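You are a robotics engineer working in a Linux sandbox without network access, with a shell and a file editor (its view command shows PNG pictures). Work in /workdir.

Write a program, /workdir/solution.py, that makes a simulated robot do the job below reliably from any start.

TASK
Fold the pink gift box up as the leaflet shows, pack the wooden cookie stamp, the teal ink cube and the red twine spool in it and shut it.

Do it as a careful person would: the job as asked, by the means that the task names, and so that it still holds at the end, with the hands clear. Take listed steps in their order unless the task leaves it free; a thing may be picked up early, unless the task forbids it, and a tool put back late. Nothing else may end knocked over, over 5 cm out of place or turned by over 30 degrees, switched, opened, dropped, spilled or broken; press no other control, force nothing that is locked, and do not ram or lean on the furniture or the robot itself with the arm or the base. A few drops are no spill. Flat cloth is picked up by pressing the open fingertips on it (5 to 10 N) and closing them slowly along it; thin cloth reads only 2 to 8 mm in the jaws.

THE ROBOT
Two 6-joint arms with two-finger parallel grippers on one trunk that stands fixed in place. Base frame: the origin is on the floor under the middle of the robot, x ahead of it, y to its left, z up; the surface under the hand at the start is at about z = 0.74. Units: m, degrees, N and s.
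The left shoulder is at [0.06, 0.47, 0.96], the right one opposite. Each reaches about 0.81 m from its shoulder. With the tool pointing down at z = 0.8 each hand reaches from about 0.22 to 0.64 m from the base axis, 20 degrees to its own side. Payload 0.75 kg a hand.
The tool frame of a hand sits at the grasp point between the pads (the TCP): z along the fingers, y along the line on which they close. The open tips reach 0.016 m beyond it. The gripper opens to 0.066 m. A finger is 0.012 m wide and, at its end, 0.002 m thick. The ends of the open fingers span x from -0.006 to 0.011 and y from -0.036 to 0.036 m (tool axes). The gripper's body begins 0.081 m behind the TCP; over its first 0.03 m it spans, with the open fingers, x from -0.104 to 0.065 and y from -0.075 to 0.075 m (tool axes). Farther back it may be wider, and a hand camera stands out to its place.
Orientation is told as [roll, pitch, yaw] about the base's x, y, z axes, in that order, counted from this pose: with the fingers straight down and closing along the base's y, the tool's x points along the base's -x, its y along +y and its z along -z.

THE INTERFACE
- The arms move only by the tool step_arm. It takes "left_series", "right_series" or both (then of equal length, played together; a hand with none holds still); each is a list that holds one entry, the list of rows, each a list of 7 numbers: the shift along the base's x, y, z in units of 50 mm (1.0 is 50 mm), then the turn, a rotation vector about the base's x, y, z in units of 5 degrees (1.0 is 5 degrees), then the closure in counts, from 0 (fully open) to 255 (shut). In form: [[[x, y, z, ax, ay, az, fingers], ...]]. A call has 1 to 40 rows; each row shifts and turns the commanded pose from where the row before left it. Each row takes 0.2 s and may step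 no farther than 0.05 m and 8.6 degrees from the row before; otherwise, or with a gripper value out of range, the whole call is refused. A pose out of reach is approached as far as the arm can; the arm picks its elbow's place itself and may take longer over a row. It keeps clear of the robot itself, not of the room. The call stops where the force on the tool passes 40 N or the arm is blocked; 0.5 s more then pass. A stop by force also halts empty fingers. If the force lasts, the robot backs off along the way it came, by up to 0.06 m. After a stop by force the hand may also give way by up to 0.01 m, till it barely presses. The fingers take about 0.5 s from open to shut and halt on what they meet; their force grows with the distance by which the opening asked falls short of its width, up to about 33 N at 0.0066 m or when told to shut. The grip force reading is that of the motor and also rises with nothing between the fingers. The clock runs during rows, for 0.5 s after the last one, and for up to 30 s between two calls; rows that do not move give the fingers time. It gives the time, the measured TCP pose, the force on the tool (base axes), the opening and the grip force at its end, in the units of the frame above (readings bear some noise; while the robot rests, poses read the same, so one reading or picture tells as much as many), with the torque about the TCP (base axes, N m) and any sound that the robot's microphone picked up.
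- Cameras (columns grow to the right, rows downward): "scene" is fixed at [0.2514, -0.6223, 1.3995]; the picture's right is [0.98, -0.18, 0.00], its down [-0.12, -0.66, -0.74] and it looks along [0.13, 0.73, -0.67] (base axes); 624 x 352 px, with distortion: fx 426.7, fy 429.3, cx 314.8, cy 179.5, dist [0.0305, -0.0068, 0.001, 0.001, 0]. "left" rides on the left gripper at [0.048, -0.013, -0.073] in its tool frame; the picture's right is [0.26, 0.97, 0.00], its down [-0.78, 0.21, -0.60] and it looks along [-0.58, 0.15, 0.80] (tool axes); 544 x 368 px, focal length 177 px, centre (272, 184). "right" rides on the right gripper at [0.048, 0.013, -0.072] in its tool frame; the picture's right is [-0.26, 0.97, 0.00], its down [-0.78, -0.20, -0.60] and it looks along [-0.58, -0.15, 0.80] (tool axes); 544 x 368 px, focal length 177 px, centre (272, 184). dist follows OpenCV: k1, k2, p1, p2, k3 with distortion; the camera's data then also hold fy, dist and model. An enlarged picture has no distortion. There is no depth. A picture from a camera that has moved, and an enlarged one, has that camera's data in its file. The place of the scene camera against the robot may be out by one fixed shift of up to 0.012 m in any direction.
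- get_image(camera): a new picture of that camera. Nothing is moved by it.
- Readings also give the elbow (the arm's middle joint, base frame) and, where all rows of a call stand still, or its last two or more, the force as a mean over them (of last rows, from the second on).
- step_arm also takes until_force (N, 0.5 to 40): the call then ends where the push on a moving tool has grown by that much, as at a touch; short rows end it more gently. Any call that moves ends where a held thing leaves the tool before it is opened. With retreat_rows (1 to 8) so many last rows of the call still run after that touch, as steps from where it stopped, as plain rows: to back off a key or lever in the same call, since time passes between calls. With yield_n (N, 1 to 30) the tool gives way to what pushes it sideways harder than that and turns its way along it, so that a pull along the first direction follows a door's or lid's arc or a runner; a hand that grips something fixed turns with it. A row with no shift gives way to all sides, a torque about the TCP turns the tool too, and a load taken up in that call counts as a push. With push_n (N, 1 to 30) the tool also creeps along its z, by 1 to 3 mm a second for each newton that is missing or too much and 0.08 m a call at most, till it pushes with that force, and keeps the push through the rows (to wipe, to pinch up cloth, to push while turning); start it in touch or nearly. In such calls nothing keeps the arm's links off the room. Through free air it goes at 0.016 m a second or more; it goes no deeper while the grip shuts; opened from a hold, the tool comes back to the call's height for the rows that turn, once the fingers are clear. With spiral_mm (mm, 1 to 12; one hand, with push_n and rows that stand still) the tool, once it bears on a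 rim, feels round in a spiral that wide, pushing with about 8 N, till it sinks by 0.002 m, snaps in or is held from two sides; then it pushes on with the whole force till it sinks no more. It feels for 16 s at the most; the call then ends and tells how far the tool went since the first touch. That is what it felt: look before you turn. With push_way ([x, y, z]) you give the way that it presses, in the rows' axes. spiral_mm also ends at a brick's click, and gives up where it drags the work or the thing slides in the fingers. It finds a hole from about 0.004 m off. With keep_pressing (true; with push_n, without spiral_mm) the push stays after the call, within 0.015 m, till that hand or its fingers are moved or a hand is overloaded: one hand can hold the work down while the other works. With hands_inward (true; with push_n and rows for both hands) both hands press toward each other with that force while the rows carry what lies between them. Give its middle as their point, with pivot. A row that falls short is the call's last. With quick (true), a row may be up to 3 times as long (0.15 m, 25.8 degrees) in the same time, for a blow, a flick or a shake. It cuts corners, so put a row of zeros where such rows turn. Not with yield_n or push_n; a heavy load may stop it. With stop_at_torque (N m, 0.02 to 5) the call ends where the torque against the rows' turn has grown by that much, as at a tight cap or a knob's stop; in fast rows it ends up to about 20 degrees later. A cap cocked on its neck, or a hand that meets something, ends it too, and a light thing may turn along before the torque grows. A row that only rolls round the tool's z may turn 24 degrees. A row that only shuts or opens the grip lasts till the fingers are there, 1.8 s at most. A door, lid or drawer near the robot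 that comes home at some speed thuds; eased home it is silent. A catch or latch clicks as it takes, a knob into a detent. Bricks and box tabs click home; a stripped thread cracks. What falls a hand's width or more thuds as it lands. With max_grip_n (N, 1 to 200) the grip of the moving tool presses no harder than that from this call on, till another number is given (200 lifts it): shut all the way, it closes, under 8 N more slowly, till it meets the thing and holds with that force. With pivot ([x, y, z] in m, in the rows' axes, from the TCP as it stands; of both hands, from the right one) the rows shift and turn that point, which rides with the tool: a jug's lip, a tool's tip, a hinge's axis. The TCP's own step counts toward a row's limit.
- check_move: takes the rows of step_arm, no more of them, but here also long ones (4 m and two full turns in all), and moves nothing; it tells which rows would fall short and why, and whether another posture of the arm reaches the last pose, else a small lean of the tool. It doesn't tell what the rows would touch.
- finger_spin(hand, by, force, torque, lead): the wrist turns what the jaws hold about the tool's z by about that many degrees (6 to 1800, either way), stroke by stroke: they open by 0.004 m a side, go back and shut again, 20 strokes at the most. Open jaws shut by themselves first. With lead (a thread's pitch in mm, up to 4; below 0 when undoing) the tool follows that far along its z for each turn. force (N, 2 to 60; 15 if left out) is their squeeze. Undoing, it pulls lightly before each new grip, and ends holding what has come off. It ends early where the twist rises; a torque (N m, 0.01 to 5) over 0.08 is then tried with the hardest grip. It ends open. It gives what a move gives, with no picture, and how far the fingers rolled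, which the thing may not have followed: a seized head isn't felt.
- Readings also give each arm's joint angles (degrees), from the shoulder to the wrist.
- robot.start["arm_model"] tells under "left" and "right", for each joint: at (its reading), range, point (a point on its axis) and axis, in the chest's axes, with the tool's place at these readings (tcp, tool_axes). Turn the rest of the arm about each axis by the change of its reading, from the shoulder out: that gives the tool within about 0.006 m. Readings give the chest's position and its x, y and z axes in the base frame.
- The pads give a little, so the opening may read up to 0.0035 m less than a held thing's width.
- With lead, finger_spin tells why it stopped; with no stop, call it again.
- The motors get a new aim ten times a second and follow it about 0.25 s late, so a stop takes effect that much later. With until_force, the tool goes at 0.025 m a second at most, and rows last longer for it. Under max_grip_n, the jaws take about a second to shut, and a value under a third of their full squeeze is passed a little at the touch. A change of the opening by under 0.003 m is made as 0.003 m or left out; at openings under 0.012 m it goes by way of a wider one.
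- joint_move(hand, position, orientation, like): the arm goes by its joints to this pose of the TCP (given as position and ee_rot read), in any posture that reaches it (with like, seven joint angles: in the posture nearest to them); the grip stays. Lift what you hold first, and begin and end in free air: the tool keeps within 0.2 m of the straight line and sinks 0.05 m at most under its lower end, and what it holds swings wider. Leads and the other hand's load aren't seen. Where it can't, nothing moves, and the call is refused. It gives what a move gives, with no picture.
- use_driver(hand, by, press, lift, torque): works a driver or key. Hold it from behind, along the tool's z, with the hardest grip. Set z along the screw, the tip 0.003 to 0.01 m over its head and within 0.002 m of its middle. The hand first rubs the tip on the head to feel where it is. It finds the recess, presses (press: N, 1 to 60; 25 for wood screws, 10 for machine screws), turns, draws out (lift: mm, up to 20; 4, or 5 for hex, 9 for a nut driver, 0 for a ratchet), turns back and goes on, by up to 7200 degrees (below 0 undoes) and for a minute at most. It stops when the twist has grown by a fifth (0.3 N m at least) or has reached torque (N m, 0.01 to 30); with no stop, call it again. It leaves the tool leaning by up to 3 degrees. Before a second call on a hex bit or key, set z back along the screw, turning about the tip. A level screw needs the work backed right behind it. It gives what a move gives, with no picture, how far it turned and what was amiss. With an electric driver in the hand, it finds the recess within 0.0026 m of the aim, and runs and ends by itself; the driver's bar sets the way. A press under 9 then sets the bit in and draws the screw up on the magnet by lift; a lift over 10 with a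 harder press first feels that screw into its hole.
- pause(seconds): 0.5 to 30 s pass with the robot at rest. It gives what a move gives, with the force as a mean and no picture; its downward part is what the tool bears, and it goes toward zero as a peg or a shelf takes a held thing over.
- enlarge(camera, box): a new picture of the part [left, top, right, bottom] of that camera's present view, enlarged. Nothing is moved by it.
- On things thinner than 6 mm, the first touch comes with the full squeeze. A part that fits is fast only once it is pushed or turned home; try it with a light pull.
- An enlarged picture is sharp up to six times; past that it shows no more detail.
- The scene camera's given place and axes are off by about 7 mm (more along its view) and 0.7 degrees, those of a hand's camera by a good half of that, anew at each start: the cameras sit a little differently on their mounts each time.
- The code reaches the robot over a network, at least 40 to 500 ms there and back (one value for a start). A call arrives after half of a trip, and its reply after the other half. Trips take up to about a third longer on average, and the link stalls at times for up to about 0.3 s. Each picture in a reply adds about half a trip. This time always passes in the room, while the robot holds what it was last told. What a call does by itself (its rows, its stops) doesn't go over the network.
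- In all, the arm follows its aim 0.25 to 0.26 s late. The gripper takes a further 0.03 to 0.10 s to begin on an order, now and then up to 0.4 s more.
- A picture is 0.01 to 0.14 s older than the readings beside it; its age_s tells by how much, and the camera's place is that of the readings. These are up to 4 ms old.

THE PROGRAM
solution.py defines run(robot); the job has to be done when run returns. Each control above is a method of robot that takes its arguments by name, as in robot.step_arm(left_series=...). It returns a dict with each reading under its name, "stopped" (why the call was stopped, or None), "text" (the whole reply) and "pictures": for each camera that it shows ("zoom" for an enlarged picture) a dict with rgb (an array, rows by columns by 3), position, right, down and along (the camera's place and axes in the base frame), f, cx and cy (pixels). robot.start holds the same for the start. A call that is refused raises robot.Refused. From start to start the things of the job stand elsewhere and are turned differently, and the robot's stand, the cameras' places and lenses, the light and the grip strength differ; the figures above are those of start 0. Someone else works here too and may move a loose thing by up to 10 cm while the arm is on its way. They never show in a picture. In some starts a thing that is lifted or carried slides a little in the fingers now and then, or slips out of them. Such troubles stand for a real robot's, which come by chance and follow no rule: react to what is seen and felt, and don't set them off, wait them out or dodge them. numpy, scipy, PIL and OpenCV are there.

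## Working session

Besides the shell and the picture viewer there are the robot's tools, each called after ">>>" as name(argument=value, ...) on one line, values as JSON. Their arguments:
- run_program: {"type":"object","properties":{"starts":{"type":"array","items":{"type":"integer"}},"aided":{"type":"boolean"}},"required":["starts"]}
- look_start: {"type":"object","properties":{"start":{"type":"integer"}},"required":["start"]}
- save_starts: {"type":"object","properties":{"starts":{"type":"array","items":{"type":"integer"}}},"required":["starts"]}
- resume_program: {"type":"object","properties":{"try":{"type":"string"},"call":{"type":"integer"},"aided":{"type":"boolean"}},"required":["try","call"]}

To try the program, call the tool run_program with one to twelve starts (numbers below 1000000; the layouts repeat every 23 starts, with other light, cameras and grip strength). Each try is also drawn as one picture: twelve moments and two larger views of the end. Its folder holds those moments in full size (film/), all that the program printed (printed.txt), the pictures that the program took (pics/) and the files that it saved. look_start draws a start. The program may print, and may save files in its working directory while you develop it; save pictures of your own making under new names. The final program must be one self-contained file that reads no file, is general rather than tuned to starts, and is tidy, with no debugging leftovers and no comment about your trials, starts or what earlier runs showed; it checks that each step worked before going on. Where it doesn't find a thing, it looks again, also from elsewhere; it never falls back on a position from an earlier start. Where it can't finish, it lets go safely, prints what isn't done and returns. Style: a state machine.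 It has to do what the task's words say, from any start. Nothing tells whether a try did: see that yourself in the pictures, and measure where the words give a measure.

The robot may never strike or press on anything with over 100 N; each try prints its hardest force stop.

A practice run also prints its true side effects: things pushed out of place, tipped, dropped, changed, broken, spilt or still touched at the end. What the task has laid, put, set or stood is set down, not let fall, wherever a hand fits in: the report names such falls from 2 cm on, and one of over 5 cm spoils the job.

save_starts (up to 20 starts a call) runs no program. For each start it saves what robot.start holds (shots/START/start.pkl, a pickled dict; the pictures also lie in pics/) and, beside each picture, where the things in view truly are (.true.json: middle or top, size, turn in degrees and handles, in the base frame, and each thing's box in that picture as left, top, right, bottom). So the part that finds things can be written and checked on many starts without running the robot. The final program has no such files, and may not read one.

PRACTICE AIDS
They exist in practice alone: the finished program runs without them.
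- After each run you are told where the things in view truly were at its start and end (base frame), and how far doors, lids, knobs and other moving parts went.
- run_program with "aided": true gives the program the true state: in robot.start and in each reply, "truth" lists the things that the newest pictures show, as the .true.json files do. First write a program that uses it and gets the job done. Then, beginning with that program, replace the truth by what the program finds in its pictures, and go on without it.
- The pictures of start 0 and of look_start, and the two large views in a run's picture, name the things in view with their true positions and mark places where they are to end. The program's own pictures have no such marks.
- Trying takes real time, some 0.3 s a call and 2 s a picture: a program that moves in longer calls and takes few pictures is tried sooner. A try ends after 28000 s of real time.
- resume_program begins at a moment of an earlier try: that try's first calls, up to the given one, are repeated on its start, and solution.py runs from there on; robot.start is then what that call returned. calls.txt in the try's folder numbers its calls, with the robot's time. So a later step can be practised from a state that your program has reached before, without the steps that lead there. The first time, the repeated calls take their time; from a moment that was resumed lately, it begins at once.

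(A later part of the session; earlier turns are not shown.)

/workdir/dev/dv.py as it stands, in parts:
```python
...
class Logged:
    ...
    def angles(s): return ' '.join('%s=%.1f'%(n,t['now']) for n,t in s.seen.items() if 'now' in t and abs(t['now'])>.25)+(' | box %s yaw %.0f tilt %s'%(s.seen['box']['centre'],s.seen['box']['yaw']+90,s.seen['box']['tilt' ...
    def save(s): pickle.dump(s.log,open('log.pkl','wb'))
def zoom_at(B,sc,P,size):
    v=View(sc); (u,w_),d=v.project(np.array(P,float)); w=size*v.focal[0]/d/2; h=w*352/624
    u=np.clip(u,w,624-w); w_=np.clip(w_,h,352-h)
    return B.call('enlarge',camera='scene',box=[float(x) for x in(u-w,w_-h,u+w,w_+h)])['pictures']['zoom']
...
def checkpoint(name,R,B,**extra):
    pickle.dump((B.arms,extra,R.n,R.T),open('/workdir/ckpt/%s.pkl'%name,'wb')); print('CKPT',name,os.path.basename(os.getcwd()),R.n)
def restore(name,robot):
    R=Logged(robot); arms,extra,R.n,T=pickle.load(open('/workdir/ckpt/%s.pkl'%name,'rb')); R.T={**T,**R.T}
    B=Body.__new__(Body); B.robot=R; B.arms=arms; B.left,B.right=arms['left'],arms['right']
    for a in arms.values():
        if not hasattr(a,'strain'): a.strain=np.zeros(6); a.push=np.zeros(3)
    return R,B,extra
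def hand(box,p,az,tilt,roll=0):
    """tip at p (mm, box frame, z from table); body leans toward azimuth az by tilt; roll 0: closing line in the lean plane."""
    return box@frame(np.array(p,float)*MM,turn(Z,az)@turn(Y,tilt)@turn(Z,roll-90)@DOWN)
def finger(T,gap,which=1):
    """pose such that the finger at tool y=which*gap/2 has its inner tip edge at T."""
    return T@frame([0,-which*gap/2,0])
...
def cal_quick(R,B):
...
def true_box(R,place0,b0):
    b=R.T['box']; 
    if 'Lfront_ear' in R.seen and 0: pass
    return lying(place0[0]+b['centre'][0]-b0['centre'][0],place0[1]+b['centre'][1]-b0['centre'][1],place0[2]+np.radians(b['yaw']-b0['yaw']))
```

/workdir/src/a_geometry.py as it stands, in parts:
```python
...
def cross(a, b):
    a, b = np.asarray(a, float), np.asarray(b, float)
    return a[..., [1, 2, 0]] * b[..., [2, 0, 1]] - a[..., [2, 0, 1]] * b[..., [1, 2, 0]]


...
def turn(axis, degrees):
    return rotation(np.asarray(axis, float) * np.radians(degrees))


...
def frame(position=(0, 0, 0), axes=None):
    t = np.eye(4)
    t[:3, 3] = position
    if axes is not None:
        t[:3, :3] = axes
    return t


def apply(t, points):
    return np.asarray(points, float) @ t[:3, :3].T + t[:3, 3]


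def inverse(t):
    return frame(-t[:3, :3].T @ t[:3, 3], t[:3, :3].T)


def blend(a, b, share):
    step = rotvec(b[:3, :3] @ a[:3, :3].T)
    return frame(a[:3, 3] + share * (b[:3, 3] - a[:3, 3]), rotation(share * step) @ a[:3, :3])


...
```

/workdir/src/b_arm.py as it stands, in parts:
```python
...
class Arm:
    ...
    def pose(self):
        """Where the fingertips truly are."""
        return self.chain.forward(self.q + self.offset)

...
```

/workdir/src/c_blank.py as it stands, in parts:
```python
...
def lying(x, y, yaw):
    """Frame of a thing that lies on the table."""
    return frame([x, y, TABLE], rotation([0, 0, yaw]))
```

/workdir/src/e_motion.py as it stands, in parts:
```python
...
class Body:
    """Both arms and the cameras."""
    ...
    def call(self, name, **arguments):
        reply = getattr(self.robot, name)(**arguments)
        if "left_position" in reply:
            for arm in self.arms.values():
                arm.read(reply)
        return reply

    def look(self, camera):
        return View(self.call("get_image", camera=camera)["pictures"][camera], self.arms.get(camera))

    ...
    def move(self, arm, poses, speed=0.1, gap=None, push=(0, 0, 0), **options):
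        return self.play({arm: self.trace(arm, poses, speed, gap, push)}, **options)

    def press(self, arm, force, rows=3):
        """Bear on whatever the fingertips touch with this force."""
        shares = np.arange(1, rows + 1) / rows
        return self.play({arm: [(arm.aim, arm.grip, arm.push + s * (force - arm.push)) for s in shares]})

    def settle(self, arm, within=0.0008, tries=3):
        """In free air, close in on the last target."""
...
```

View /workdir/tmp/a.png

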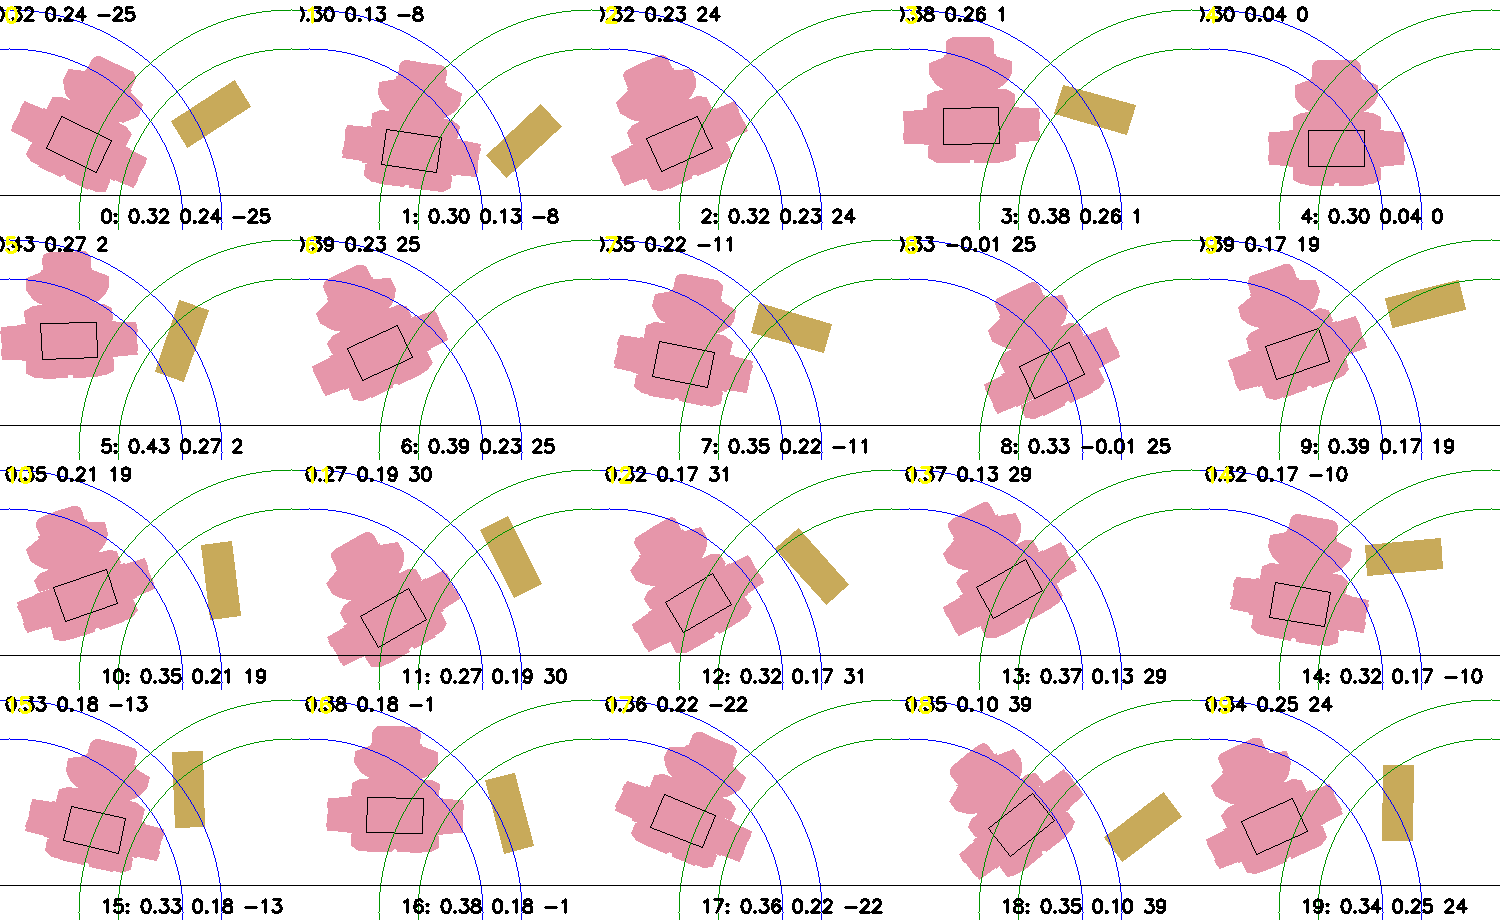

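View /workdir/tmp/sheet0.png

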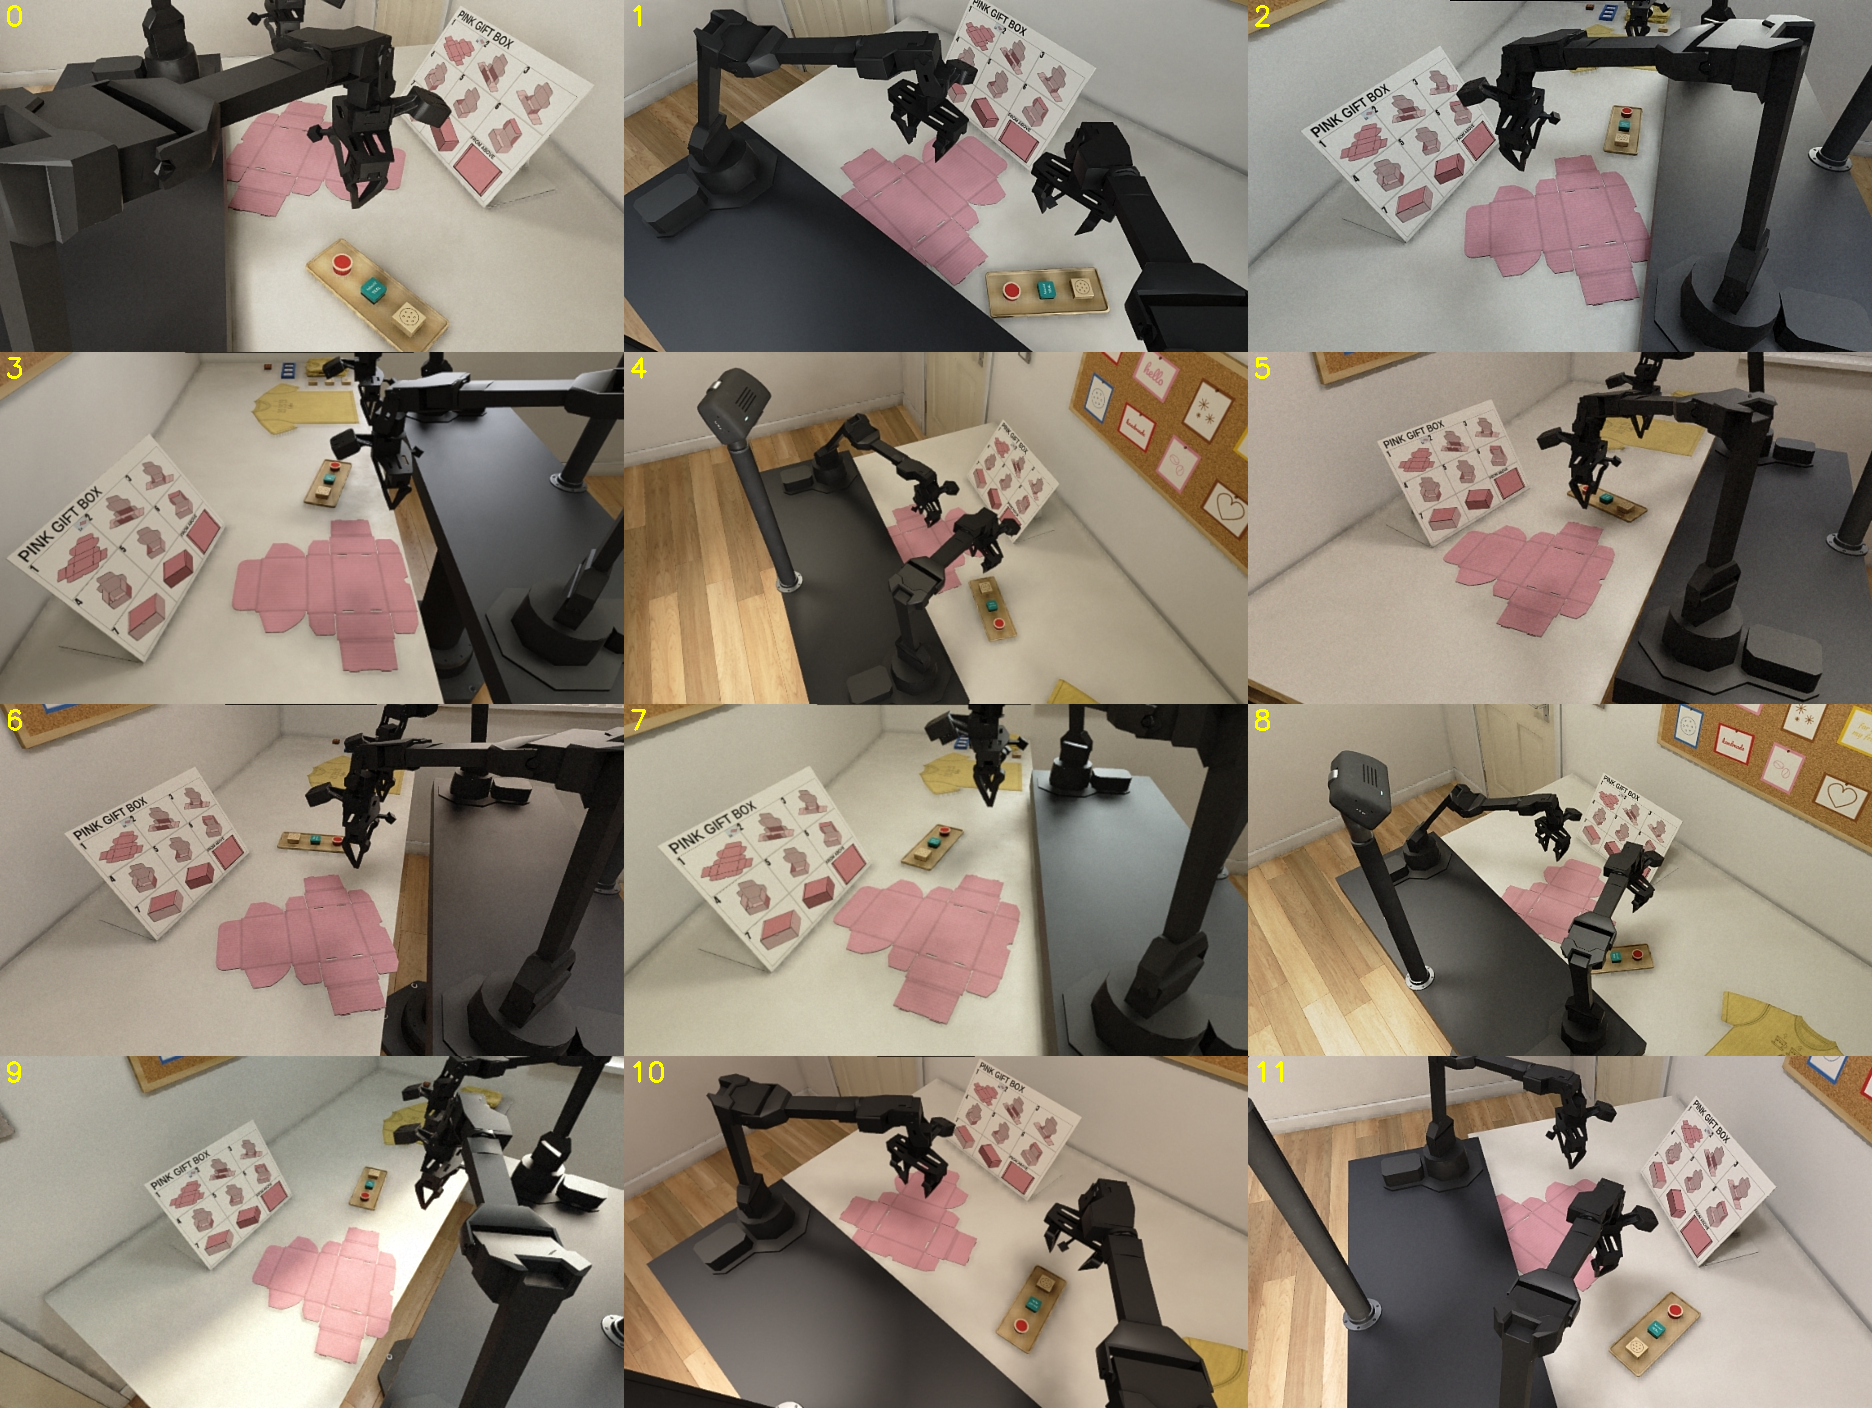

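```bash
cd /workdir; cat > solution.py <<'E'
import sys; sys.path.insert(0,'/workdir/dev')
from dv import *
def run(robot):
    R=Logged(robot); B=Body(R); sc=robot.start['pictures']['scene']
    try:
        place=cal_quick(R,B); B.look('scene'); checkpoint('cal16',R,B,place=place,sc=sc); b0=R.T['box']
        box=lying(*place); L=B.left
        print(np.degrees(L.offset),L.mount*1e3)
        g=.066; x=0; e=224
        F=lambda t,g,y,z=3:finger(hand(box,(x,y,z),90,t),g,-1)
        y0=e-62.5
        B.move(L,[F(2,g,y0,60),F(2,g,y0,8)],.1,gap=g); B.settle(L)
        B.move(L,[F(2,g,y0,3)],.02); B.press(L,-14*Z)
        tips=lambda:(apply(inverse(box)@L.pose,[[0,-L.gap/2,0],[0,L.gap/2,0]])*1e3).ravel()
        print(tips(),L.force); B.look('left'); zoom_at(B,sc,apply(box,[0,.19,.02]),.2)
        B.move(L,[F(2,g,y0)]*8,gap=0,push=-14*Z,max_grip_n=7); print('closed',L.gap,tips(),L.force,R.log[-1][2]['left_gripper_force'],R.angles())
        y0=tips()[1]; g=L.gap
        for t in(-3,-10,-20,-30,-40,-50):
            B.move(L,[blend(L.target,F(t,g,y0,3+2*np.sin(np.radians(-t))),k) for k in(.33,.67,1)],.05,push=-14*Z); print(t,L.gap,tips(),L.force,R.log[-1][2]['left_gripper_force'],R.angles())
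        B.look('left'); zoom_at(B,sc,apply(box,[0,.19,.02]),.2)
        B.move(L,[L.target]*3,gap=.066,push=-5*Z); B.move(L,[frame([0,0,.06])@L.target],.1); B.look('scene'); print(R.angles())
    finally: R.save()
E
```

```text
(no output)
```

>>> run_program(starts=[16], aided=true)

```text
start 16: the program ran to its end; ended at 98 s after 62 calls; force stops 0; side effects: none; picture: runs/012_start16/film.png
truly, at the start (base frame, m): pink gift box middle [0.382, 0.183, 0.741], turned -91.0 degrees; wooden cookie stamp middle [0.462, -0.18, 0.753], turned 105.0 degrees; pink gift box inside top [0.386, 0.183, 0.743], turned -91.0 degrees; teal ink cube middle [0.389, -0.199, 0.753], turned 105.0 degrees; red twine spool middle [0.317, -0.219, 0.753], turned 105.0 degrees; pink gift box front wall middle [0.292, 0.184, 0.741], turned to 0.0 degrees (shut 90.0, open 0.0); narrow kit tray middle [0.389, -0.199, 0.745], turned 105.0 degrees; pink gift box right front ear middle [0.292, 0.068, 0.741], turned to -0.0 degrees (shut 90.0, open 0.0); pink gift box right outer wall middle [0.381, 0.058, 0.741], turned to -0.0 degrees (shut 90.0, open 0.0); pink gift box right wall top middle [0.38, 0.023, 0.741], turned to 0.0 degrees (shut 90.0, open 0.0); pink gift box back wall middle [0.473, 0.182, 0.741], turned to -0.0 degrees (shut 90.0, open 0.0); pink gift box left front ear middle [0.294, 0.3, 0.741], turned to -0.0 degrees (shut 90.0, open 0.0); pink gift box right inner wall middle [0.38, -0.011, 0.741], turned to 0.0 degrees (shut 90.0, open 0.0); pink gift box right back ear middle [0.47, 0.066, 0.741], turned to 0.0 degrees (shut 90.0, open 0.0); pink gift box left outer wall middle [0.383, 0.308, 0.741], turned to -0.0 degrees (shut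 90.0, open 0.0); pink gift box left wall top middle [0.384, 0.343, 0.741], turned to 0.0 degrees (shut 90.0, open 0.0)
truly, at the end (base frame, m): pink gift box middle [0.383, 0.183, 0.742], turned -91.0 degrees; wooden cookie stamp middle [0.462, -0.18, 0.753], turned 105.0 degrees; pink gift box inside top [0.387, 0.183, 0.743], turned -91.0 degrees; teal ink cube middle [0.389, -0.199, 0.753], turned 105.0 degrees; red twine spool middle [0.317, -0.219, 0.753], turned 105.0 degrees; pink gift box left inner wall middle [0.385, 0.375, 0.752], turned to 20.1 degrees (shut 90.0, open 0.0); pink gift box left wall top middle [0.385, 0.342, 0.742], turned to -0.0 degrees (shut 90.0, open 0.0); pink gift box left outer wall middle [0.384, 0.308, 0.742], turned to -0.0 degrees (shut 90.0, open 0.0); pink gift box left back ear middle [0.473, 0.298, 0.742], turned to 0.0 degrees (shut 90.0, open 0.0); pink gift box left front ear middle [0.295, 0.3, 0.742], turned to -0.0 degrees (shut 90.0, open 0.0); pink gift box left lid wing middle [0.564, 0.286, 0.742], turned to 0.0 degrees (shut 90.0, open 0.0); pink gift box back wall middle [0.473, 0.181, 0.742], turned to -0.0 degrees (shut 90.0, open 0.0); pink gift box front wall middle [0.292, 0.184, 0.742], turned to 0.0 degrees (shut 90.0, open 0.0); narrow kit tray middle [0.389, -0.199, 0.745], turned 105.0 degrees; pink gift box lid middle [0.562, 0.18, 0.742], turned to 0.0 degrees (shut 90.0, open 0.0); pink gift box right outer wall middle [0.381, 0.058, 0.742], turned to 0.0 degrees (shut 90.0, open 0.0)
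truly, parts that move: pink gift box front wall turns from 90 (shut) to 0 (open) degrees: 0 at the start, 0 to 0 on the way, 0 at the end; pink gift box right front ear turns from 90 (shut) to 0 (open) degrees: -0 at the start, -0 to -0 on the way, -0 at the end; pink gift box right outer wall turns from 90 (shut) to 0 (open) degrees: -0 at the start, -0 to -0 on the way, 0 at the end; pink gift box right wall top turns from 90 (shut) to 0 (open) degrees: 0 at the start, 0 to 0 on the way, 0 at the end; pink gift box back wall turns from 90 (shut) to 0 (open) degrees: -0 at the start, -0 to -0 on the way, -0 at the end; pink gift box left front ear turns from 90 (shut) to 0 (open) degrees: -0 at the start, -0 to -0 on the way, -0 at the end; pink gift box right inner wall turns from 90 (shut) to 0 (open) degrees: 0 at the start, 0 to 0 on the way, 0 at the end; pink gift box right back ear turns from 90 (shut) to 0 (open) degrees: 0 at the start, 0 to 0 on the way, 0 at the end
err [-0.71  0.71  0.22] [1.22 0.82 0.55]
err [-0.66  0.36 -1.95] [0.74 0.67 0.32]
[381.81 181.48  -0.81] 0.22665099256013144 13
CKPT cal16 012_start16 43
[-0.91 -0.12 -0.02  3.38  0.18 -0.25] [-0.67  5.48 -1.44  2.98 -8.17 -0.34]
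[ -0.04 162.07   3.48  -0.04 228.03   1.1 ] [ 0.9  1.2 12.7]
closed 0.0607 [ -0.36 162.59   3.18  -0.34 223.24   0.82] [ 2.2 -0.2 13.9] 8.5  | box [0.382, 0.184, 0.742] yaw -1 tilt 0
-3 0.0605 [ -0.45 162.89   3.12  -0.46 223.31   6.1 ] [-6.   3.2 14.1] 7.6 Linner=5.2 | box [0.382, 0.184, 0.742] yaw -1 tilt 0
-10 0.0602 [  0.03 162.93   3.49  -0.07 222.26  13.68] [-6.7  5.4 13.5] 6.8 Linner=11.4 Lwall_top=0.7 | box [0.382, 0.184, 0.742] yaw -1 tilt 0
-20 0.06 [ -0.31 162.81   4.1   -0.38 219.34  24.19] [-4.4  3.9 13.2] 6.9 Linner=17.9 Lwall_top=4.0 | box [0.382, 0.184, 0.742] yaw -1 tilt 0
-30 0.0595 [ -0.28 162.82   4.19  -0.44 214.66  33.4 ] [-6.2  4.8 13. ] 4.7 Linner=27.8 Lwall_top=4.0 | box [0.382, 0.184, 0.742] yaw -1 tilt 0
-40 0.058 [ -0.05 164.09   4.7   -0.25 208.89  41.54] [-5.6  5.3 14.5] 5.0 Linner=38.3 Lwall_top=3.2 | box [0.382, 0.184, 0.742] yaw -1 tilt 0
-50 0.0578 [  0.01 163.69   4.93  -0.22 201.55  48.6 ] [-6.4  6.6 14.9] 5.6 Linner=48.4 Lwall_top=2.6 | box [0.382, 0.184, 0.742] yaw -1 tilt 0
Linner=20.1 | box [0.383, 0.183, 0.742] yaw -1 tilt 0
```

```bash
cd /workdir
cat >> dev/dv.py <<'E'
def scrunch(B,arm,H,length,top=50,roll=0,P=14,N=7,verbose=None):
    """H: frame at hinge point on table, x axis pointing outward along the flap."""
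    g=.066
    F=lambda t,g,y,z=3:finger(hand(H,(y,0,z),0,t,roll),g,-1 if roll==0 else 1)
    y0=length-62.5
    B.move(arm,[F(2,g,y0,75),F(2,g,y0,8)],.1,gap=g); B.settle(arm)
    B.move(arm,[F(2,g,y0,3)],.02); B.press(arm,-P*Z)
    B.move(arm,[F(2,g,y0)]*7,gap=0,push=-P*Z,max_grip_n=N); g=arm.gap
    y0=apply(inverse(H),arm.pose[:3,3])[0]*1e3-g*500
    B.move(arm,[F(-t,g,y0,3+2*np.sin(np.radians(t))) for t in np.r_[0,2,4,7,np.arange(10,top+1,5)]],.05,push=-P*Z)
    if verbose: print('scrunched',g,arm.gap,verbose())
    B.move(arm,[arm.target]*3,gap=.066,push=-5*Z); B.move(arm,[frame([0,0,.06])@arm.target],.1)
def hinge(box,x,y,az): return box@frame([x*MM,y*MM,0],turn(Z,az))
def along(H,a,r,roll=0,off=0,lean=None):
    s,c=np.sin(np.radians(a)),np.cos(np.radians(a))
    return hand(H,(r*c-off*s,0,1.5+r*s+off*c),0,90-a if lean is None else lean,roll)
E
cat > solution.py <<'E'
import sys; sys.path.insert(0,'/workdir/dev')
from dv import *
def run(robot):
    R,B,E=restore('cal16',robot); place,sc=E['place'],E['sc']; b0=R.T['box']
    try:
        box=lying(*place); L=B.left
        H=hinge(box,0,163,90)
        scrunch(B,L,H,61,verbose=R.angles); print(R.angles()); box=true_box(R,place,b0); H=hinge(box,0,163,90)
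        B.move(L,[hand(H,(70,0,60),0,45),hand(H,(60,0,16),0,45)],.1,gap=.03); B.move(L,[hand(H,(36,0,14),0,45)],.05); print('under',R.angles())
        checkpoint('e3',R,B,place=place,sc=sc)
        B.move(L,[blend(L.target,along(H,45,40),k/5) for k in range(1,6)],.05,gap=0,max_grip_n=20); B.call('pause',seconds=1); print('gripped',L.gap,R.angles())
        zoom_at(B,sc,apply(box,[0,.19,.02]),.25)
        for top in (70,90,110,130,145):
            B.move(L,[along(H,a,40) for a in np.arange(50,top+1,5)],.08); print(top,R.angles())
            back=max(45,.55*top)
            B.move(L,[along(H,a,40) for a in np.arange(top,back,-5)],.08)
            B.move(L,[L.target]*4,gap=.05); print('   released',R.angles())
            B.move(L,[L.target]*6,gap=0)
        B.move(L,[L.target]*4,gap=.05); B.call('pause',seconds=30);print('   later',R.angles())
    finally: R.save()
E
sed -i 's/B.move(L,\[along(H,a,40) for a in np.arange(50,top+1,5)\],.08); print(top/B.move(L,[along(H,a,40) for a in np.arange(back,top+1,5)]+[along(H,top,40)],.08); print(top/; s/        for top in (70/        back=50\n        for top in (70/' solution.py
```

```text
(no output)
```

>>> resume_program(try="012_start16", call=43, aided=true)

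```text
start 16: the program ran to its end; ended at 190 s after 37 calls; force stops 0; side effects: none; picture: runs/013_start16/film.png
truly, at the start (base frame, m): pink gift box middle [0.382, 0.183, 0.741], turned -91.0 degrees; wooden cookie stamp middle [0.462, -0.18, 0.753], turned 105.0 degrees; pink gift box inside top [0.386, 0.183, 0.743], turned -91.0 degrees; teal ink cube middle [0.389, -0.199, 0.753], turned 105.0 degrees; red twine spool middle [0.317, -0.219, 0.753], turned 105.0 degrees; pink gift box front wall middle [0.292, 0.184, 0.741], turned to 0.0 degrees (shut 90.0, open 0.0); narrow kit tray middle [0.389, -0.199, 0.745], turned 105.0 degrees; pink gift box right front ear middle [0.292, 0.068, 0.741], turned to -0.0 degrees (shut 90.0, open 0.0); pink gift box right outer wall middle [0.381, 0.058, 0.741], turned to -0.0 degrees (shut 90.0, open 0.0); pink gift box right wall top middle [0.38, 0.023, 0.741], turned to 0.0 degrees (shut 90.0, open 0.0); pink gift box back wall middle [0.473, 0.182, 0.741], turned to -0.0 degrees (shut 90.0, open 0.0); pink gift box left front ear middle [0.294, 0.3, 0.741], turned to -0.0 degrees (shut 90.0, open 0.0); pink gift box right inner wall middle [0.38, -0.011, 0.741], turned to 0.0 degrees (shut 90.0, open 0.0); pink gift box right back ear middle [0.47, 0.066, 0.741], turned to 0.0 degrees (shut 90.0, open 0.0); pink gift box left outer wall middle [0.383, 0.308, 0.741], turned to -0.0 degrees (shut 90.0, open 0.0); pink gift box left wall top middle [0.384, 0.343, 0.741], turned to 0.0 degrees (shut 90.0, open 0.0)
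truly, at the end (base frame, m): pink gift box middle [0.392, 0.181, 0.742], turned -91.0 degrees; wooden cookie stamp middle [0.462, -0.18, 0.753], turned 105.0 degrees; pink gift box inside top [0.396, 0.181, 0.743], turned -91.0 degrees; teal ink cube middle [0.389, -0.199, 0.753], turned 105.0 degrees; red twine spool middle [0.317, -0.219, 0.753], turned 105.0 degrees; pink gift box left inner wall middle [0.395, 0.354, 0.771], turned to 71.8 degrees (shut 90.0, open 0.0); pink gift box left wall top middle [0.395, 0.341, 0.742], turned to 1.4 degrees (shut 90.0, open 0.0); pink gift box left outer wall middle [0.395, 0.306, 0.742], turned to -0.0 degrees (shut 90.0, open 0.0); pink gift box left front ear middle [0.305, 0.299, 0.742], turned to 0.0 degrees (shut 90.0, open 0.0); pink gift box left back ear middle [0.484, 0.296, 0.742], turned to 0.0 degrees (shut 90.0, open 0.0); pink gift box front wall middle [0.302, 0.183, 0.742], turned to 0.3 degrees (shut 90.0, open 0.0); pink gift box left lid wing middle [0.574, 0.283, 0.742], turned to 0.0 degrees (shut 90.0, open 0.0); pink gift box back wall middle [0.483, 0.18, 0.742], turned to -0.0 degrees (shut 90.0, open 0.0); narrow kit tray middle [0.389, -0.199, 0.745], turned 105.0 degrees; pink gift box lid middle [0.572, 0.178, 0.742], turned to 0.0 degrees (shut 90.0, open 0.0); pink gift box right outer wall middle [0.39, 0.057, 0.742], turned to 0.1 degrees (shut 90.0, open 0.0)
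truly, parts that move: pink gift box front wall turns from 90 (shut) to 0 (open) degrees: 0 at the start, 0 to 0.4 on the way, 0.3 at the end; pink gift box right front ear turns from 90 (shut) to 0 (open) degrees: -0 at the start, -0 to -0 on the way, -0 at the end; pink gift box right outer wall turns from 90 (shut) to 0 (open) degrees: -0 at the start, -0 to 0.1 on the way, 0.1 at the end; pink gift box right wall top turns from 90 (shut) to 0 (open) degrees: 0 at the start, 0 to 0 on the way, 0 at the end; pink gift box back wall turns from 90 (shut) to 0 (open) degrees: -0 at the start, -0 to -0 on the way, -0 at the end; pink gift box left front ear turns from 90 (shut) to 0 (open) degrees: -0 at the start, -0 to -0 on the way, 0 at the end; pink gift box right inner wall turns from 90 (shut) to 0 (open) degrees: 0 at the start, 0 to 0 on the way, 0 at the end; pink gift box right back ear turns from 90 (shut) to 0 (open) degrees: 0 at the start, 0 to 0 on the way, 0 at the end
scrunched 0.0605 0.058 Linner=49.2 Lwall_top=2.0 | box [0.383, 0.183, 0.742] yaw 0 tilt 0
Linner=19.9 | box [0.385, 0.181, 0.742] yaw -1 tilt 0
under Linner=19.9 | box [0.385, 0.181, 0.742] yaw -1 tilt 0
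CKPT e3 013_start16 55
gripped 0.002 Linner=36.9 Lwall_top=6.7 | box [0.386, 0.179, 0.742] yaw -1 tilt 0
70 Linner=57.1 Lwall_top=10.2 | box [0.388, 0.179, 0.742] yaw -1 tilt 0
   released Linner=26.5 Lwall_top=1.1 Louter=0.7 front=0.4 | box [0.386, 0.179, 0.742] yaw -1 tilt 0
90 Linner=86.3 Lwall_top=0.3 front=0.4 | box [0.387, 0.173, 0.742] yaw -1 tilt 0
   released Linner=42.5 front=0.4 | box [0.386, 0.174, 0.742] yaw -1 tilt 0
110 Linner=107.6 Lwall_top=0.5 front=0.4 | box [0.387, 0.175, 0.742] yaw -1 tilt 0
   released Linner=54.4 Lwall_top=-0.3 front=0.4 | box [0.386, 0.176, 0.742] yaw -2 tilt 0
130 Linner=120.9 Louter=0.4 Lwall_top=7.3 front=0.4 | box [0.392, 0.181, 0.742] yaw -1 tilt 0
   released Linner=62.9 front=0.4 | box [0.391, 0.181, 0.742] yaw -1 tilt 0
145 Linner=136.9 Lwall_top=7.6 front=0.3 | box [0.394, 0.18, 0.742] yaw -1 tilt 0
   released Linner=71.7 front=0.3 | box [0.392, 0.181, 0.742] yaw -1 tilt 0
   later Linner=71.8 Lwall_top=1.4 front=0.3 | box [0.392, 0.181, 0.742] yaw -1 tilt 0
```

```bash
cd /workdir
cat > solution.py <<'E'
import sys; sys.path.insert(0,'/workdir/dev')
from dv import *
def run(robot):
    R,B,E=restore('e3',robot); place,sc=E['place'],E['sc']; b0={'centre':[.382,.183],'yaw':-91}
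    try:
        L=B.left; B.look('scene'); box=true_box(R,place,b0); H=hinge(box,0,163,90)
        B.move(L,[blend(L.target,along(H,45,40),k/5) for k in range(1,6)],.05,gap=0,max_grip_n=30); B.call('pause',seconds=1)
        def go(a0,a1): B.move(L,[along(H,a,40) for a in np.linspace(a0,a1,2+int(abs(a1-a0)/5))],.08)
        def rel_(): B.move(L,[L.target]*4,gap=.05); print('   released',R.angles()); B.move(L,[L.target]*6,gap=0)
        go(45,90); print(R.angles()); B.call('pause',seconds=30); print('dwell',R.angles()); go(90,48); rel_()
        go(48,140); print(R.angles())
        # open and press down with the top finger
        g=.04
        P=lambda a,lean,r=42:finger(along(H,a,r,off=-1.5,lean=lean),g,1)
        B.move(L,[blend(L.target,P(142,-45),k/6) for k in range(1,7)],gap=g); print('opened',R.angles())
        for a,lean in((145,-30),(150,-10),(160,0),(170,0),(177,0)):
            B.move(L,[P(a,lean)],.04); print(a,R.angles(),L.force)
        zoom_at(B,sc,apply(box,[0,.15,.02]),.25)
        B.move(L,[P(a,0) for a in range(175,85,-10)],.05); B.move(L,[P(80,0,90)],.05); print('released',R.angles())
        box=true_box(R,place,b0); H=hinge(box,0,163,90); a=R.T['Linner']['now']+R.T['Lwall_top']['now']
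        B.move(L,[along(H,a,80),along(H,a,40)],.08); B.move(L,[L.target]*6,gap=0); print('regrip',R.angles())
        checkpoint('e4',R,B,place=place,sc=sc)
        # drag along the table: deflection under friction; then lift: deflection under weight
        T=L.target
        B.move(L,[frame([0,0,.03])@T],.03); print('lifted',R.angles()); B.move(L,[T],.03)
        go(a,70); print(R.angles()); go(70,85); rel_(); go(85,45); print(R.angles()); go(45,75); rel_()
    finally: R.save()
E
```

```text
(no output)
```

>>> resume_program(try="013_start16", call=55, aided=true)

```text
start 16: the program ran to its end; ended at 182 s after 30 calls; force stops 0; side effects: gift box left inner is still touched; picture: runs/014_start16/film.png
truly, at the start (base frame, m): pink gift box middle [0.382, 0.183, 0.741], turned -91.0 degrees; wooden cookie stamp middle [0.462, -0.18, 0.753], turned 105.0 degrees; pink gift box inside top [0.386, 0.183, 0.743], turned -91.0 degrees; teal ink cube middle [0.389, -0.199, 0.753], turned 105.0 degrees; red twine spool middle [0.317, -0.219, 0.753], turned 105.0 degrees; pink gift box front wall middle [0.292, 0.184, 0.741], turned to 0.0 degrees (shut 90.0, open 0.0); narrow kit tray middle [0.389, -0.199, 0.745], turned 105.0 degrees; pink gift box right front ear middle [0.292, 0.068, 0.741], turned to -0.0 degrees (shut 90.0, open 0.0); pink gift box right outer wall middle [0.381, 0.058, 0.741], turned to -0.0 degrees (shut 90.0, open 0.0); pink gift box right wall top middle [0.38, 0.023, 0.741], turned to 0.0 degrees (shut 90.0, open 0.0); pink gift box back wall middle [0.473, 0.182, 0.741], turned to -0.0 degrees (shut 90.0, open 0.0); pink gift box left front ear middle [0.294, 0.3, 0.741], turned to -0.0 degrees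 (shut 90.0, open 0.0); pink gift box right inner wall middle [0.38, -0.011, 0.741], turned to 0.0 degrees (shut 90.0, open 0.0); pink gift box right back ear middle [0.47, 0.066, 0.741], turned to 0.0 degrees (shut 90.0, open 0.0); pink gift box left outer wall middle [0.383, 0.308, 0.741], turned to -0.0 degrees (shut 90.0, open 0.0); pink gift box left wall top middle [0.384, 0.343, 0.741], turned to 0.0 degrees (shut 90.0, open 0.0)
truly, at the end (base frame, m): pink gift box middle [0.395, 0.128, 0.742], turned -88.0 degrees; wooden cookie stamp middle [0.462, -0.18, 0.753], turned 105.0 degrees; pink gift box inside top [0.399, 0.128, 0.743], turned -88.0 degrees; teal ink cube middle [0.389, -0.199, 0.753], turned 105.0 degrees; red twine spool middle [0.317, -0.219, 0.753], turned 105.0 degrees; pink gift box left inner wall middle [0.388, 0.299, 0.772], turned to 72.2 degrees (shut 90.0, open 0.0); pink gift box left wall top middle [0.388, 0.287, 0.742], turned to 1.8 degrees (shut 90.0, open 0.0); pink gift box left outer wall middle [0.39, 0.253, 0.742], turned to 0.2 degrees (shut 90.0, open 0.0); pink gift box left back ear middle [0.479, 0.247, 0.742], turned to 0.0 degrees (shut 90.0, open 0.0); pink gift box left front ear middle [0.301, 0.24, 0.742], turned to 0.0 degrees (shut 90.0, open 0.0); pink gift box left lid wing middle [0.571, 0.24, 0.742], turned to 0.0 degrees (shut 90.0, open 0.0); pink gift box back wall middle [0.485, 0.131, 0.742], turned to -0.1 degrees (shut 90.0, open 0.0); pink gift box front wall middle [0.305, 0.124, 0.742], turned to 0.2 degrees (shut 90.0, open 0.0); narrow kit tray middle [0.389, -0.199, 0.745], turned 105.0 degrees; pink gift box lid middle [0.574, 0.135, 0.742], turned to 0.0 degrees (shut 90.0, open 0.0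); pink gift box right outer wall middle [0.399, 0.003, 0.742], turned to 0.0 degrees (shut 90.0, open 0.0)
truly, parts that move: pink gift box front wall turns from 90 (shut) to 0 (open) degrees: 0 at the start, 0 to 0.2 on the way, 0.2 at the end; pink gift box right front ear turns from 90 (shut) to 0 (open) degrees: -0 at the start, -0 to -0 on the way, -0 at the end; pink gift box right outer wall turns from 90 (shut) to 0 (open) degrees: -0 at the start, -0 to 2.1 on the way, 0 at the end; pink gift box right wall top turns from 90 (shut) to 0 (open) degrees: 0 at the start, 0 to 0 on the way, 0 at the end; pink gift box back wall turns from 90 (shut) to 0 (open) degrees: -0 at the start, -0.1 to 0.2 on the way, -0.1 at the end; pink gift box left front ear turns from 90 (shut) to 0 (open) degrees: -0 at the start, -0 to -0 on the way, 0 at the end; pink gift box right inner wall turns from 90 (shut) to 0 (open) degrees: 0 at the start, 0 to 0.6 on the way, 0.6 at the end; pink gift box right back ear turns from 90 (shut) to 0 (open) degrees: 0 at the start, 0 to 0 on the way, 0 at the end
Linner=76.9 Lwall_top=11.8 | box [0.389, 0.182, 0.742] yaw -1 tilt 0
dwell Linner=79.7 Lwall_top=9.7 | box [0.39, 0.182, 0.741] yaw -1 tilt 0
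   released Linner=45.6 | box [0.384, 0.182, 0.742] yaw -1 tilt 0
Linner=130.7 Lwall_top=8.6 | box [0.387, 0.18, 0.742] yaw -1 tilt 0
opened Linner=122.1 Lwall_top=6.6 | box [0.388, 0.174, 0.741] yaw 0 tilt 0
145 Linner=106.7 Lwall_top=5.0 | box [0.391, 0.154, 0.742] yaw 1 tilt 0 [ 5.  -5.8 -4.3]
150 Linner=79.8 Lwall_top=3.0 Louter=0.6 | box [0.394, 0.135, 0.742] yaw 2 tilt 0 [ 5.6 -4.5 -4.2]
160 Linner=75.2 Lwall_top=2.0 | box [0.395, 0.132, 0.742] yaw 2 tilt 0 [ 6.5 -3.6 -4.8]
170 Linner=74.2 Lwall_top=1.8 | box [0.396, 0.13, 0.742] yaw 2 tilt 0 [-6.4  4.5  3.2]
177 Linner=73.8 Lwall_top=1.7 | box [0.396, 0.128, 0.742] yaw 2 tilt 0 [-4.   4.1  3.4]
released Linner=65.9 Lwall_top=1.4 Louter=0.6 | box [0.396, 0.127, 0.742] yaw 2 tilt 0
regrip Linner=65.9 Lwall_top=0.6 | box [0.397, 0.127, 0.742] yaw 2 tilt 0
CKPT e4 014_start16 75
lifted Linner=60.7 Lwall_top=0.6 Louter=0.9 Router=2.1 | box [0.394, 0.129, 0.755] yaw 2 tilt 5
Linner=69.4 Router=0.7 | box [0.396, 0.129, 0.742] yaw 2 tilt 0
   released Linner=65.9 Lwall_top=1.3 Router=0.6 | box [0.397, 0.129, 0.742] yaw 2 tilt 0
Linner=45.6 Lwall_top=-1.0 Rinner=0.6 | box [0.393, 0.128, 0.742] yaw 2 tilt 0
   released Linner=65.9 Lwall_top=1.0 | box [0.394, 0.128, 0.742] yaw 2 tilt 0
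```

```bash
cd /workdir
cat > solution.py <<'E'
import sys; sys.path.insert(0,'/workdir/dev')
from dv import *
def run(robot):
    R,B,E=restore('e3',robot); place,sc=E['place'],E['sc']; b0={'centre':[.382,.183],'yaw':-91}
    try:
        L=B.left; B.look('scene'); box=true_box(R,place,b0); H=hinge(box,0,163,90)
        ang=lambda:R.angles().split('|')[0]
        B.move(L,[blend(L.target,along(H,45,38),k/5) for k in range(1,6)],.05,gap=0,max_grip_n=200); B.call('pause',seconds=1)
        H=frame([0,0,-.001])@H
        def go(a0,a1): B.move(L,[along(H,a,38) for a in np.linspace(a0,a1,2+int(abs(a1-a0)/5))],.08)
        def rel_(t): B.move(L,[L.target]*4,gap=.05); print('   released',t,ang()); B.move(L,[L.target]*6,gap=0)
        def tq():
            r=R.log[-1][2]; return (np.array(r['left_wrist_torque'])+np.cross(L.pose[:3,3]-apply(L.pose,TIP)+L.pose[:3,3]-H[:3,3],L.force))@box[:3,0], np.array(r['left_wrist_torque'])@box[:3,0]
        a=45
        for t in (0,5,15,30,60,120):
            go(a,90); s=ang()
            for _ in range(int(np.ceil(t/30))): B.call('pause',seconds=min(t,30))
            print(t,s,'->',ang()); a=min(85,R.T['Linner']['now']*.6); go(90,a); rel_(t); a0=a
        for free in(0,1):
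            out=[]
            for b in (70,100,125,135,125,100,70,60):
                go(a,b); a=b; out.append('%d:%.2f,%.2f'%(b,*tq())+('' if free else '(%.0f)'%R.T['Linner']['now']))
            print(' '.join(out))
            if not free:
                B.move(L,[L.target]*4,gap=.05); print(ang()); H=frame([0,0,.1])@H; B.move(L,[along(H,a,38)],.1)
    finally: R.save()
E
```

```text
(no output)
```

>>> resume_program(try="013_start16", call=55, aided=true)

```text
start 16: the program ran to its end; ended at 425 s after 54 calls; force stops 0; side effects: none; picture: runs/015_start16/film.png
truly, at the start (base frame, m): pink gift box middle [0.382, 0.183, 0.741], turned -91.0 degrees; wooden cookie stamp middle [0.462, -0.18, 0.753], turned 105.0 degrees; pink gift box inside top [0.386, 0.183, 0.743], turned -91.0 degrees; teal ink cube middle [0.389, -0.199, 0.753], turned 105.0 degrees; red twine spool middle [0.317, -0.219, 0.753], turned 105.0 degrees; pink gift box front wall middle [0.292, 0.184, 0.741], turned to 0.0 degrees (shut 90.0, open 0.0); narrow kit tray middle [0.389, -0.199, 0.745], turned 105.0 degrees; pink gift box right front ear middle [0.292, 0.068, 0.741], turned to -0.0 degrees (shut 90.0, open 0.0); pink gift box right outer wall middle [0.381, 0.058, 0.741], turned to -0.0 degrees (shut 90.0, open 0.0); pink gift box right wall top middle [0.38, 0.023, 0.741], turned to 0.0 degrees (shut 90.0, open 0.0); pink gift box back wall middle [0.473, 0.182, 0.741], turned to -0.0 degrees (shut 90.0, open 0.0); pink gift box left front ear middle [0.294, 0.3, 0.741], turned to -0.0 degrees (shut 90.0, open 0.0); pink gift box right inner wall middle [0.38, -0.011, 0.741], turned to 0.0 degrees (shut 90.0, open 0.0); pink gift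 box right back ear middle [0.47, 0.066, 0.741], turned to 0.0 degrees (shut 90.0, open 0.0); pink gift box left outer wall middle [0.383, 0.308, 0.741], turned to -0.0 degrees (shut 90.0, open 0.0); pink gift box left wall top middle [0.384, 0.343, 0.741], turned to 0.0 degrees (shut 90.0, open 0.0)
truly, at the end (base frame, m): pink gift box middle [0.38, 0.183, 0.742], turned -91.0 degrees; wooden cookie stamp middle [0.462, -0.18, 0.753], turned 105.0 degrees; pink gift box inside top [0.384, 0.183, 0.743], turned -91.0 degrees; teal ink cube middle [0.389, -0.199, 0.753], turned 105.0 degrees; red twine spool middle [0.317, -0.219, 0.753], turned 105.0 degrees; pink gift box left inner wall middle [0.384, 0.362, 0.768], turned to 59.8 degrees (shut 90.0, open 0.0); pink gift box left wall top middle [0.384, 0.343, 0.742], turned to -0.0 degrees (shut 90.0, open 0.0); pink gift box left outer wall middle [0.383, 0.308, 0.742], turned to -0.1 degrees (shut 90.0, open 0.0); pink gift box left back ear middle [0.472, 0.297, 0.742], turned to 0.0 degrees (shut 90.0, open 0.0); pink gift box left front ear middle [0.293, 0.301, 0.742], turned to 0.0 degrees (shut 90.0, open 0.0); pink gift box left lid wing middle [0.562, 0.284, 0.742], turned to -0.0 degrees (shut 90.0, open 0.0); narrow kit tray middle [0.389, -0.199, 0.745], turned 105.0 degrees; pink gift box back wall middle [0.471, 0.181, 0.742], turned to -0.0 degrees (shut 90.0, open 0.0); pink gift box front wall middle [0.29, 0.185, 0.742], turned to 0.2 degrees (shut 90.0, open 0.0); pink gift box lid middle [0.559, 0.179, 0.742], turned to 0.1 degrees (shut 90.0, open 0.0); pink gift box right outer wall middle [0.377, 0.058, 0.742], turned to 0.0 degrees (shut 90.0, open 0.0)
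truly, parts that move: pink gift box front wall turns from 90 (shut) to 0 (open) degrees: 0 at the start, 0 to 0.2 on the way, 0.2 at the end; pink gift box right front ear turns from 90 (shut) to 0 (open) degrees: -0 at the start, -0 to -0 on the way, -0 at the end; pink gift box right outer wall turns from 90 (shut) to 0 (open) degrees: -0 at the start, -0 to 0.1 on the way, 0 at the end; pink gift box right wall top turns from 90 (shut) to 0 (open) degrees: 0 at the start, 0 to 0 on the way, 0 at the end; pink gift box back wall turns from 90 (shut) to 0 (open) degrees: -0 at the start, -0.2 to 0.2 on the way, -0 at the end; pink gift box left front ear turns from 90 (shut) to 0 (open) degrees: -0 at the start, -0 to -0 on the way, 0 at the end; pink gift box right inner wall turns from 90 (shut) to 0 (open) degrees: 0 at the start, 0 to 0 on the way, 0 at the end; pink gift box right back ear turns from 90 (shut) to 0 (open) degrees: 0 at the start, 0 to 0 on the way, 0 at the end
0 Linner=83.8 Lwall_top=5.0  -> Linner=83.8 Lwall_top=5.0 
   released 0 Linner=40.8 
5 Linner=82.8 Lwall_top=6.2  -> Linner=83.1 Lwall_top=6.2 
   released 5 Linner=46.6 
15 Linner=82.9 Lwall_top=6.4  -> Linner=83.3 Lwall_top=6.4 
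   released 15 Linner=47.4 
30 Linner=82.8 Lwall_top=6.5  -> Linner=83.5 Lwall_top=6.3 
   released 30 Linner=47.7 
60 Linner=82.8 Lwall_top=6.2  -> Linner=83.4 Lwall_top=6.2 
   released 60 Linner=47.7 Lwall_top=0.3 
120 Linner=81.3 Lwall_top=7.2 Louter=0.4  -> Linner=82.0 Lwall_top=7.2 
   released 120 Linner=47.7 
70:-0.25,-0.10(65) 100:-0.40,-0.20(91) 125:-0.47,-0.14(116) 135:-0.51,-0.12(126) 125:0.51,0.10(118) 100:0.27,0.06(96) 70:0.16,0.03(70) 60:0.19,0.09(60)
Linner=59.8 
70:-0.16,-0.04 100:-0.33,-0.11 125:-0.41,-0.11 135:-0.43,-0.15 125:0.45,0.08 100:0.35,0.09 70:0.18,0.05 60:0.25,0.11
```

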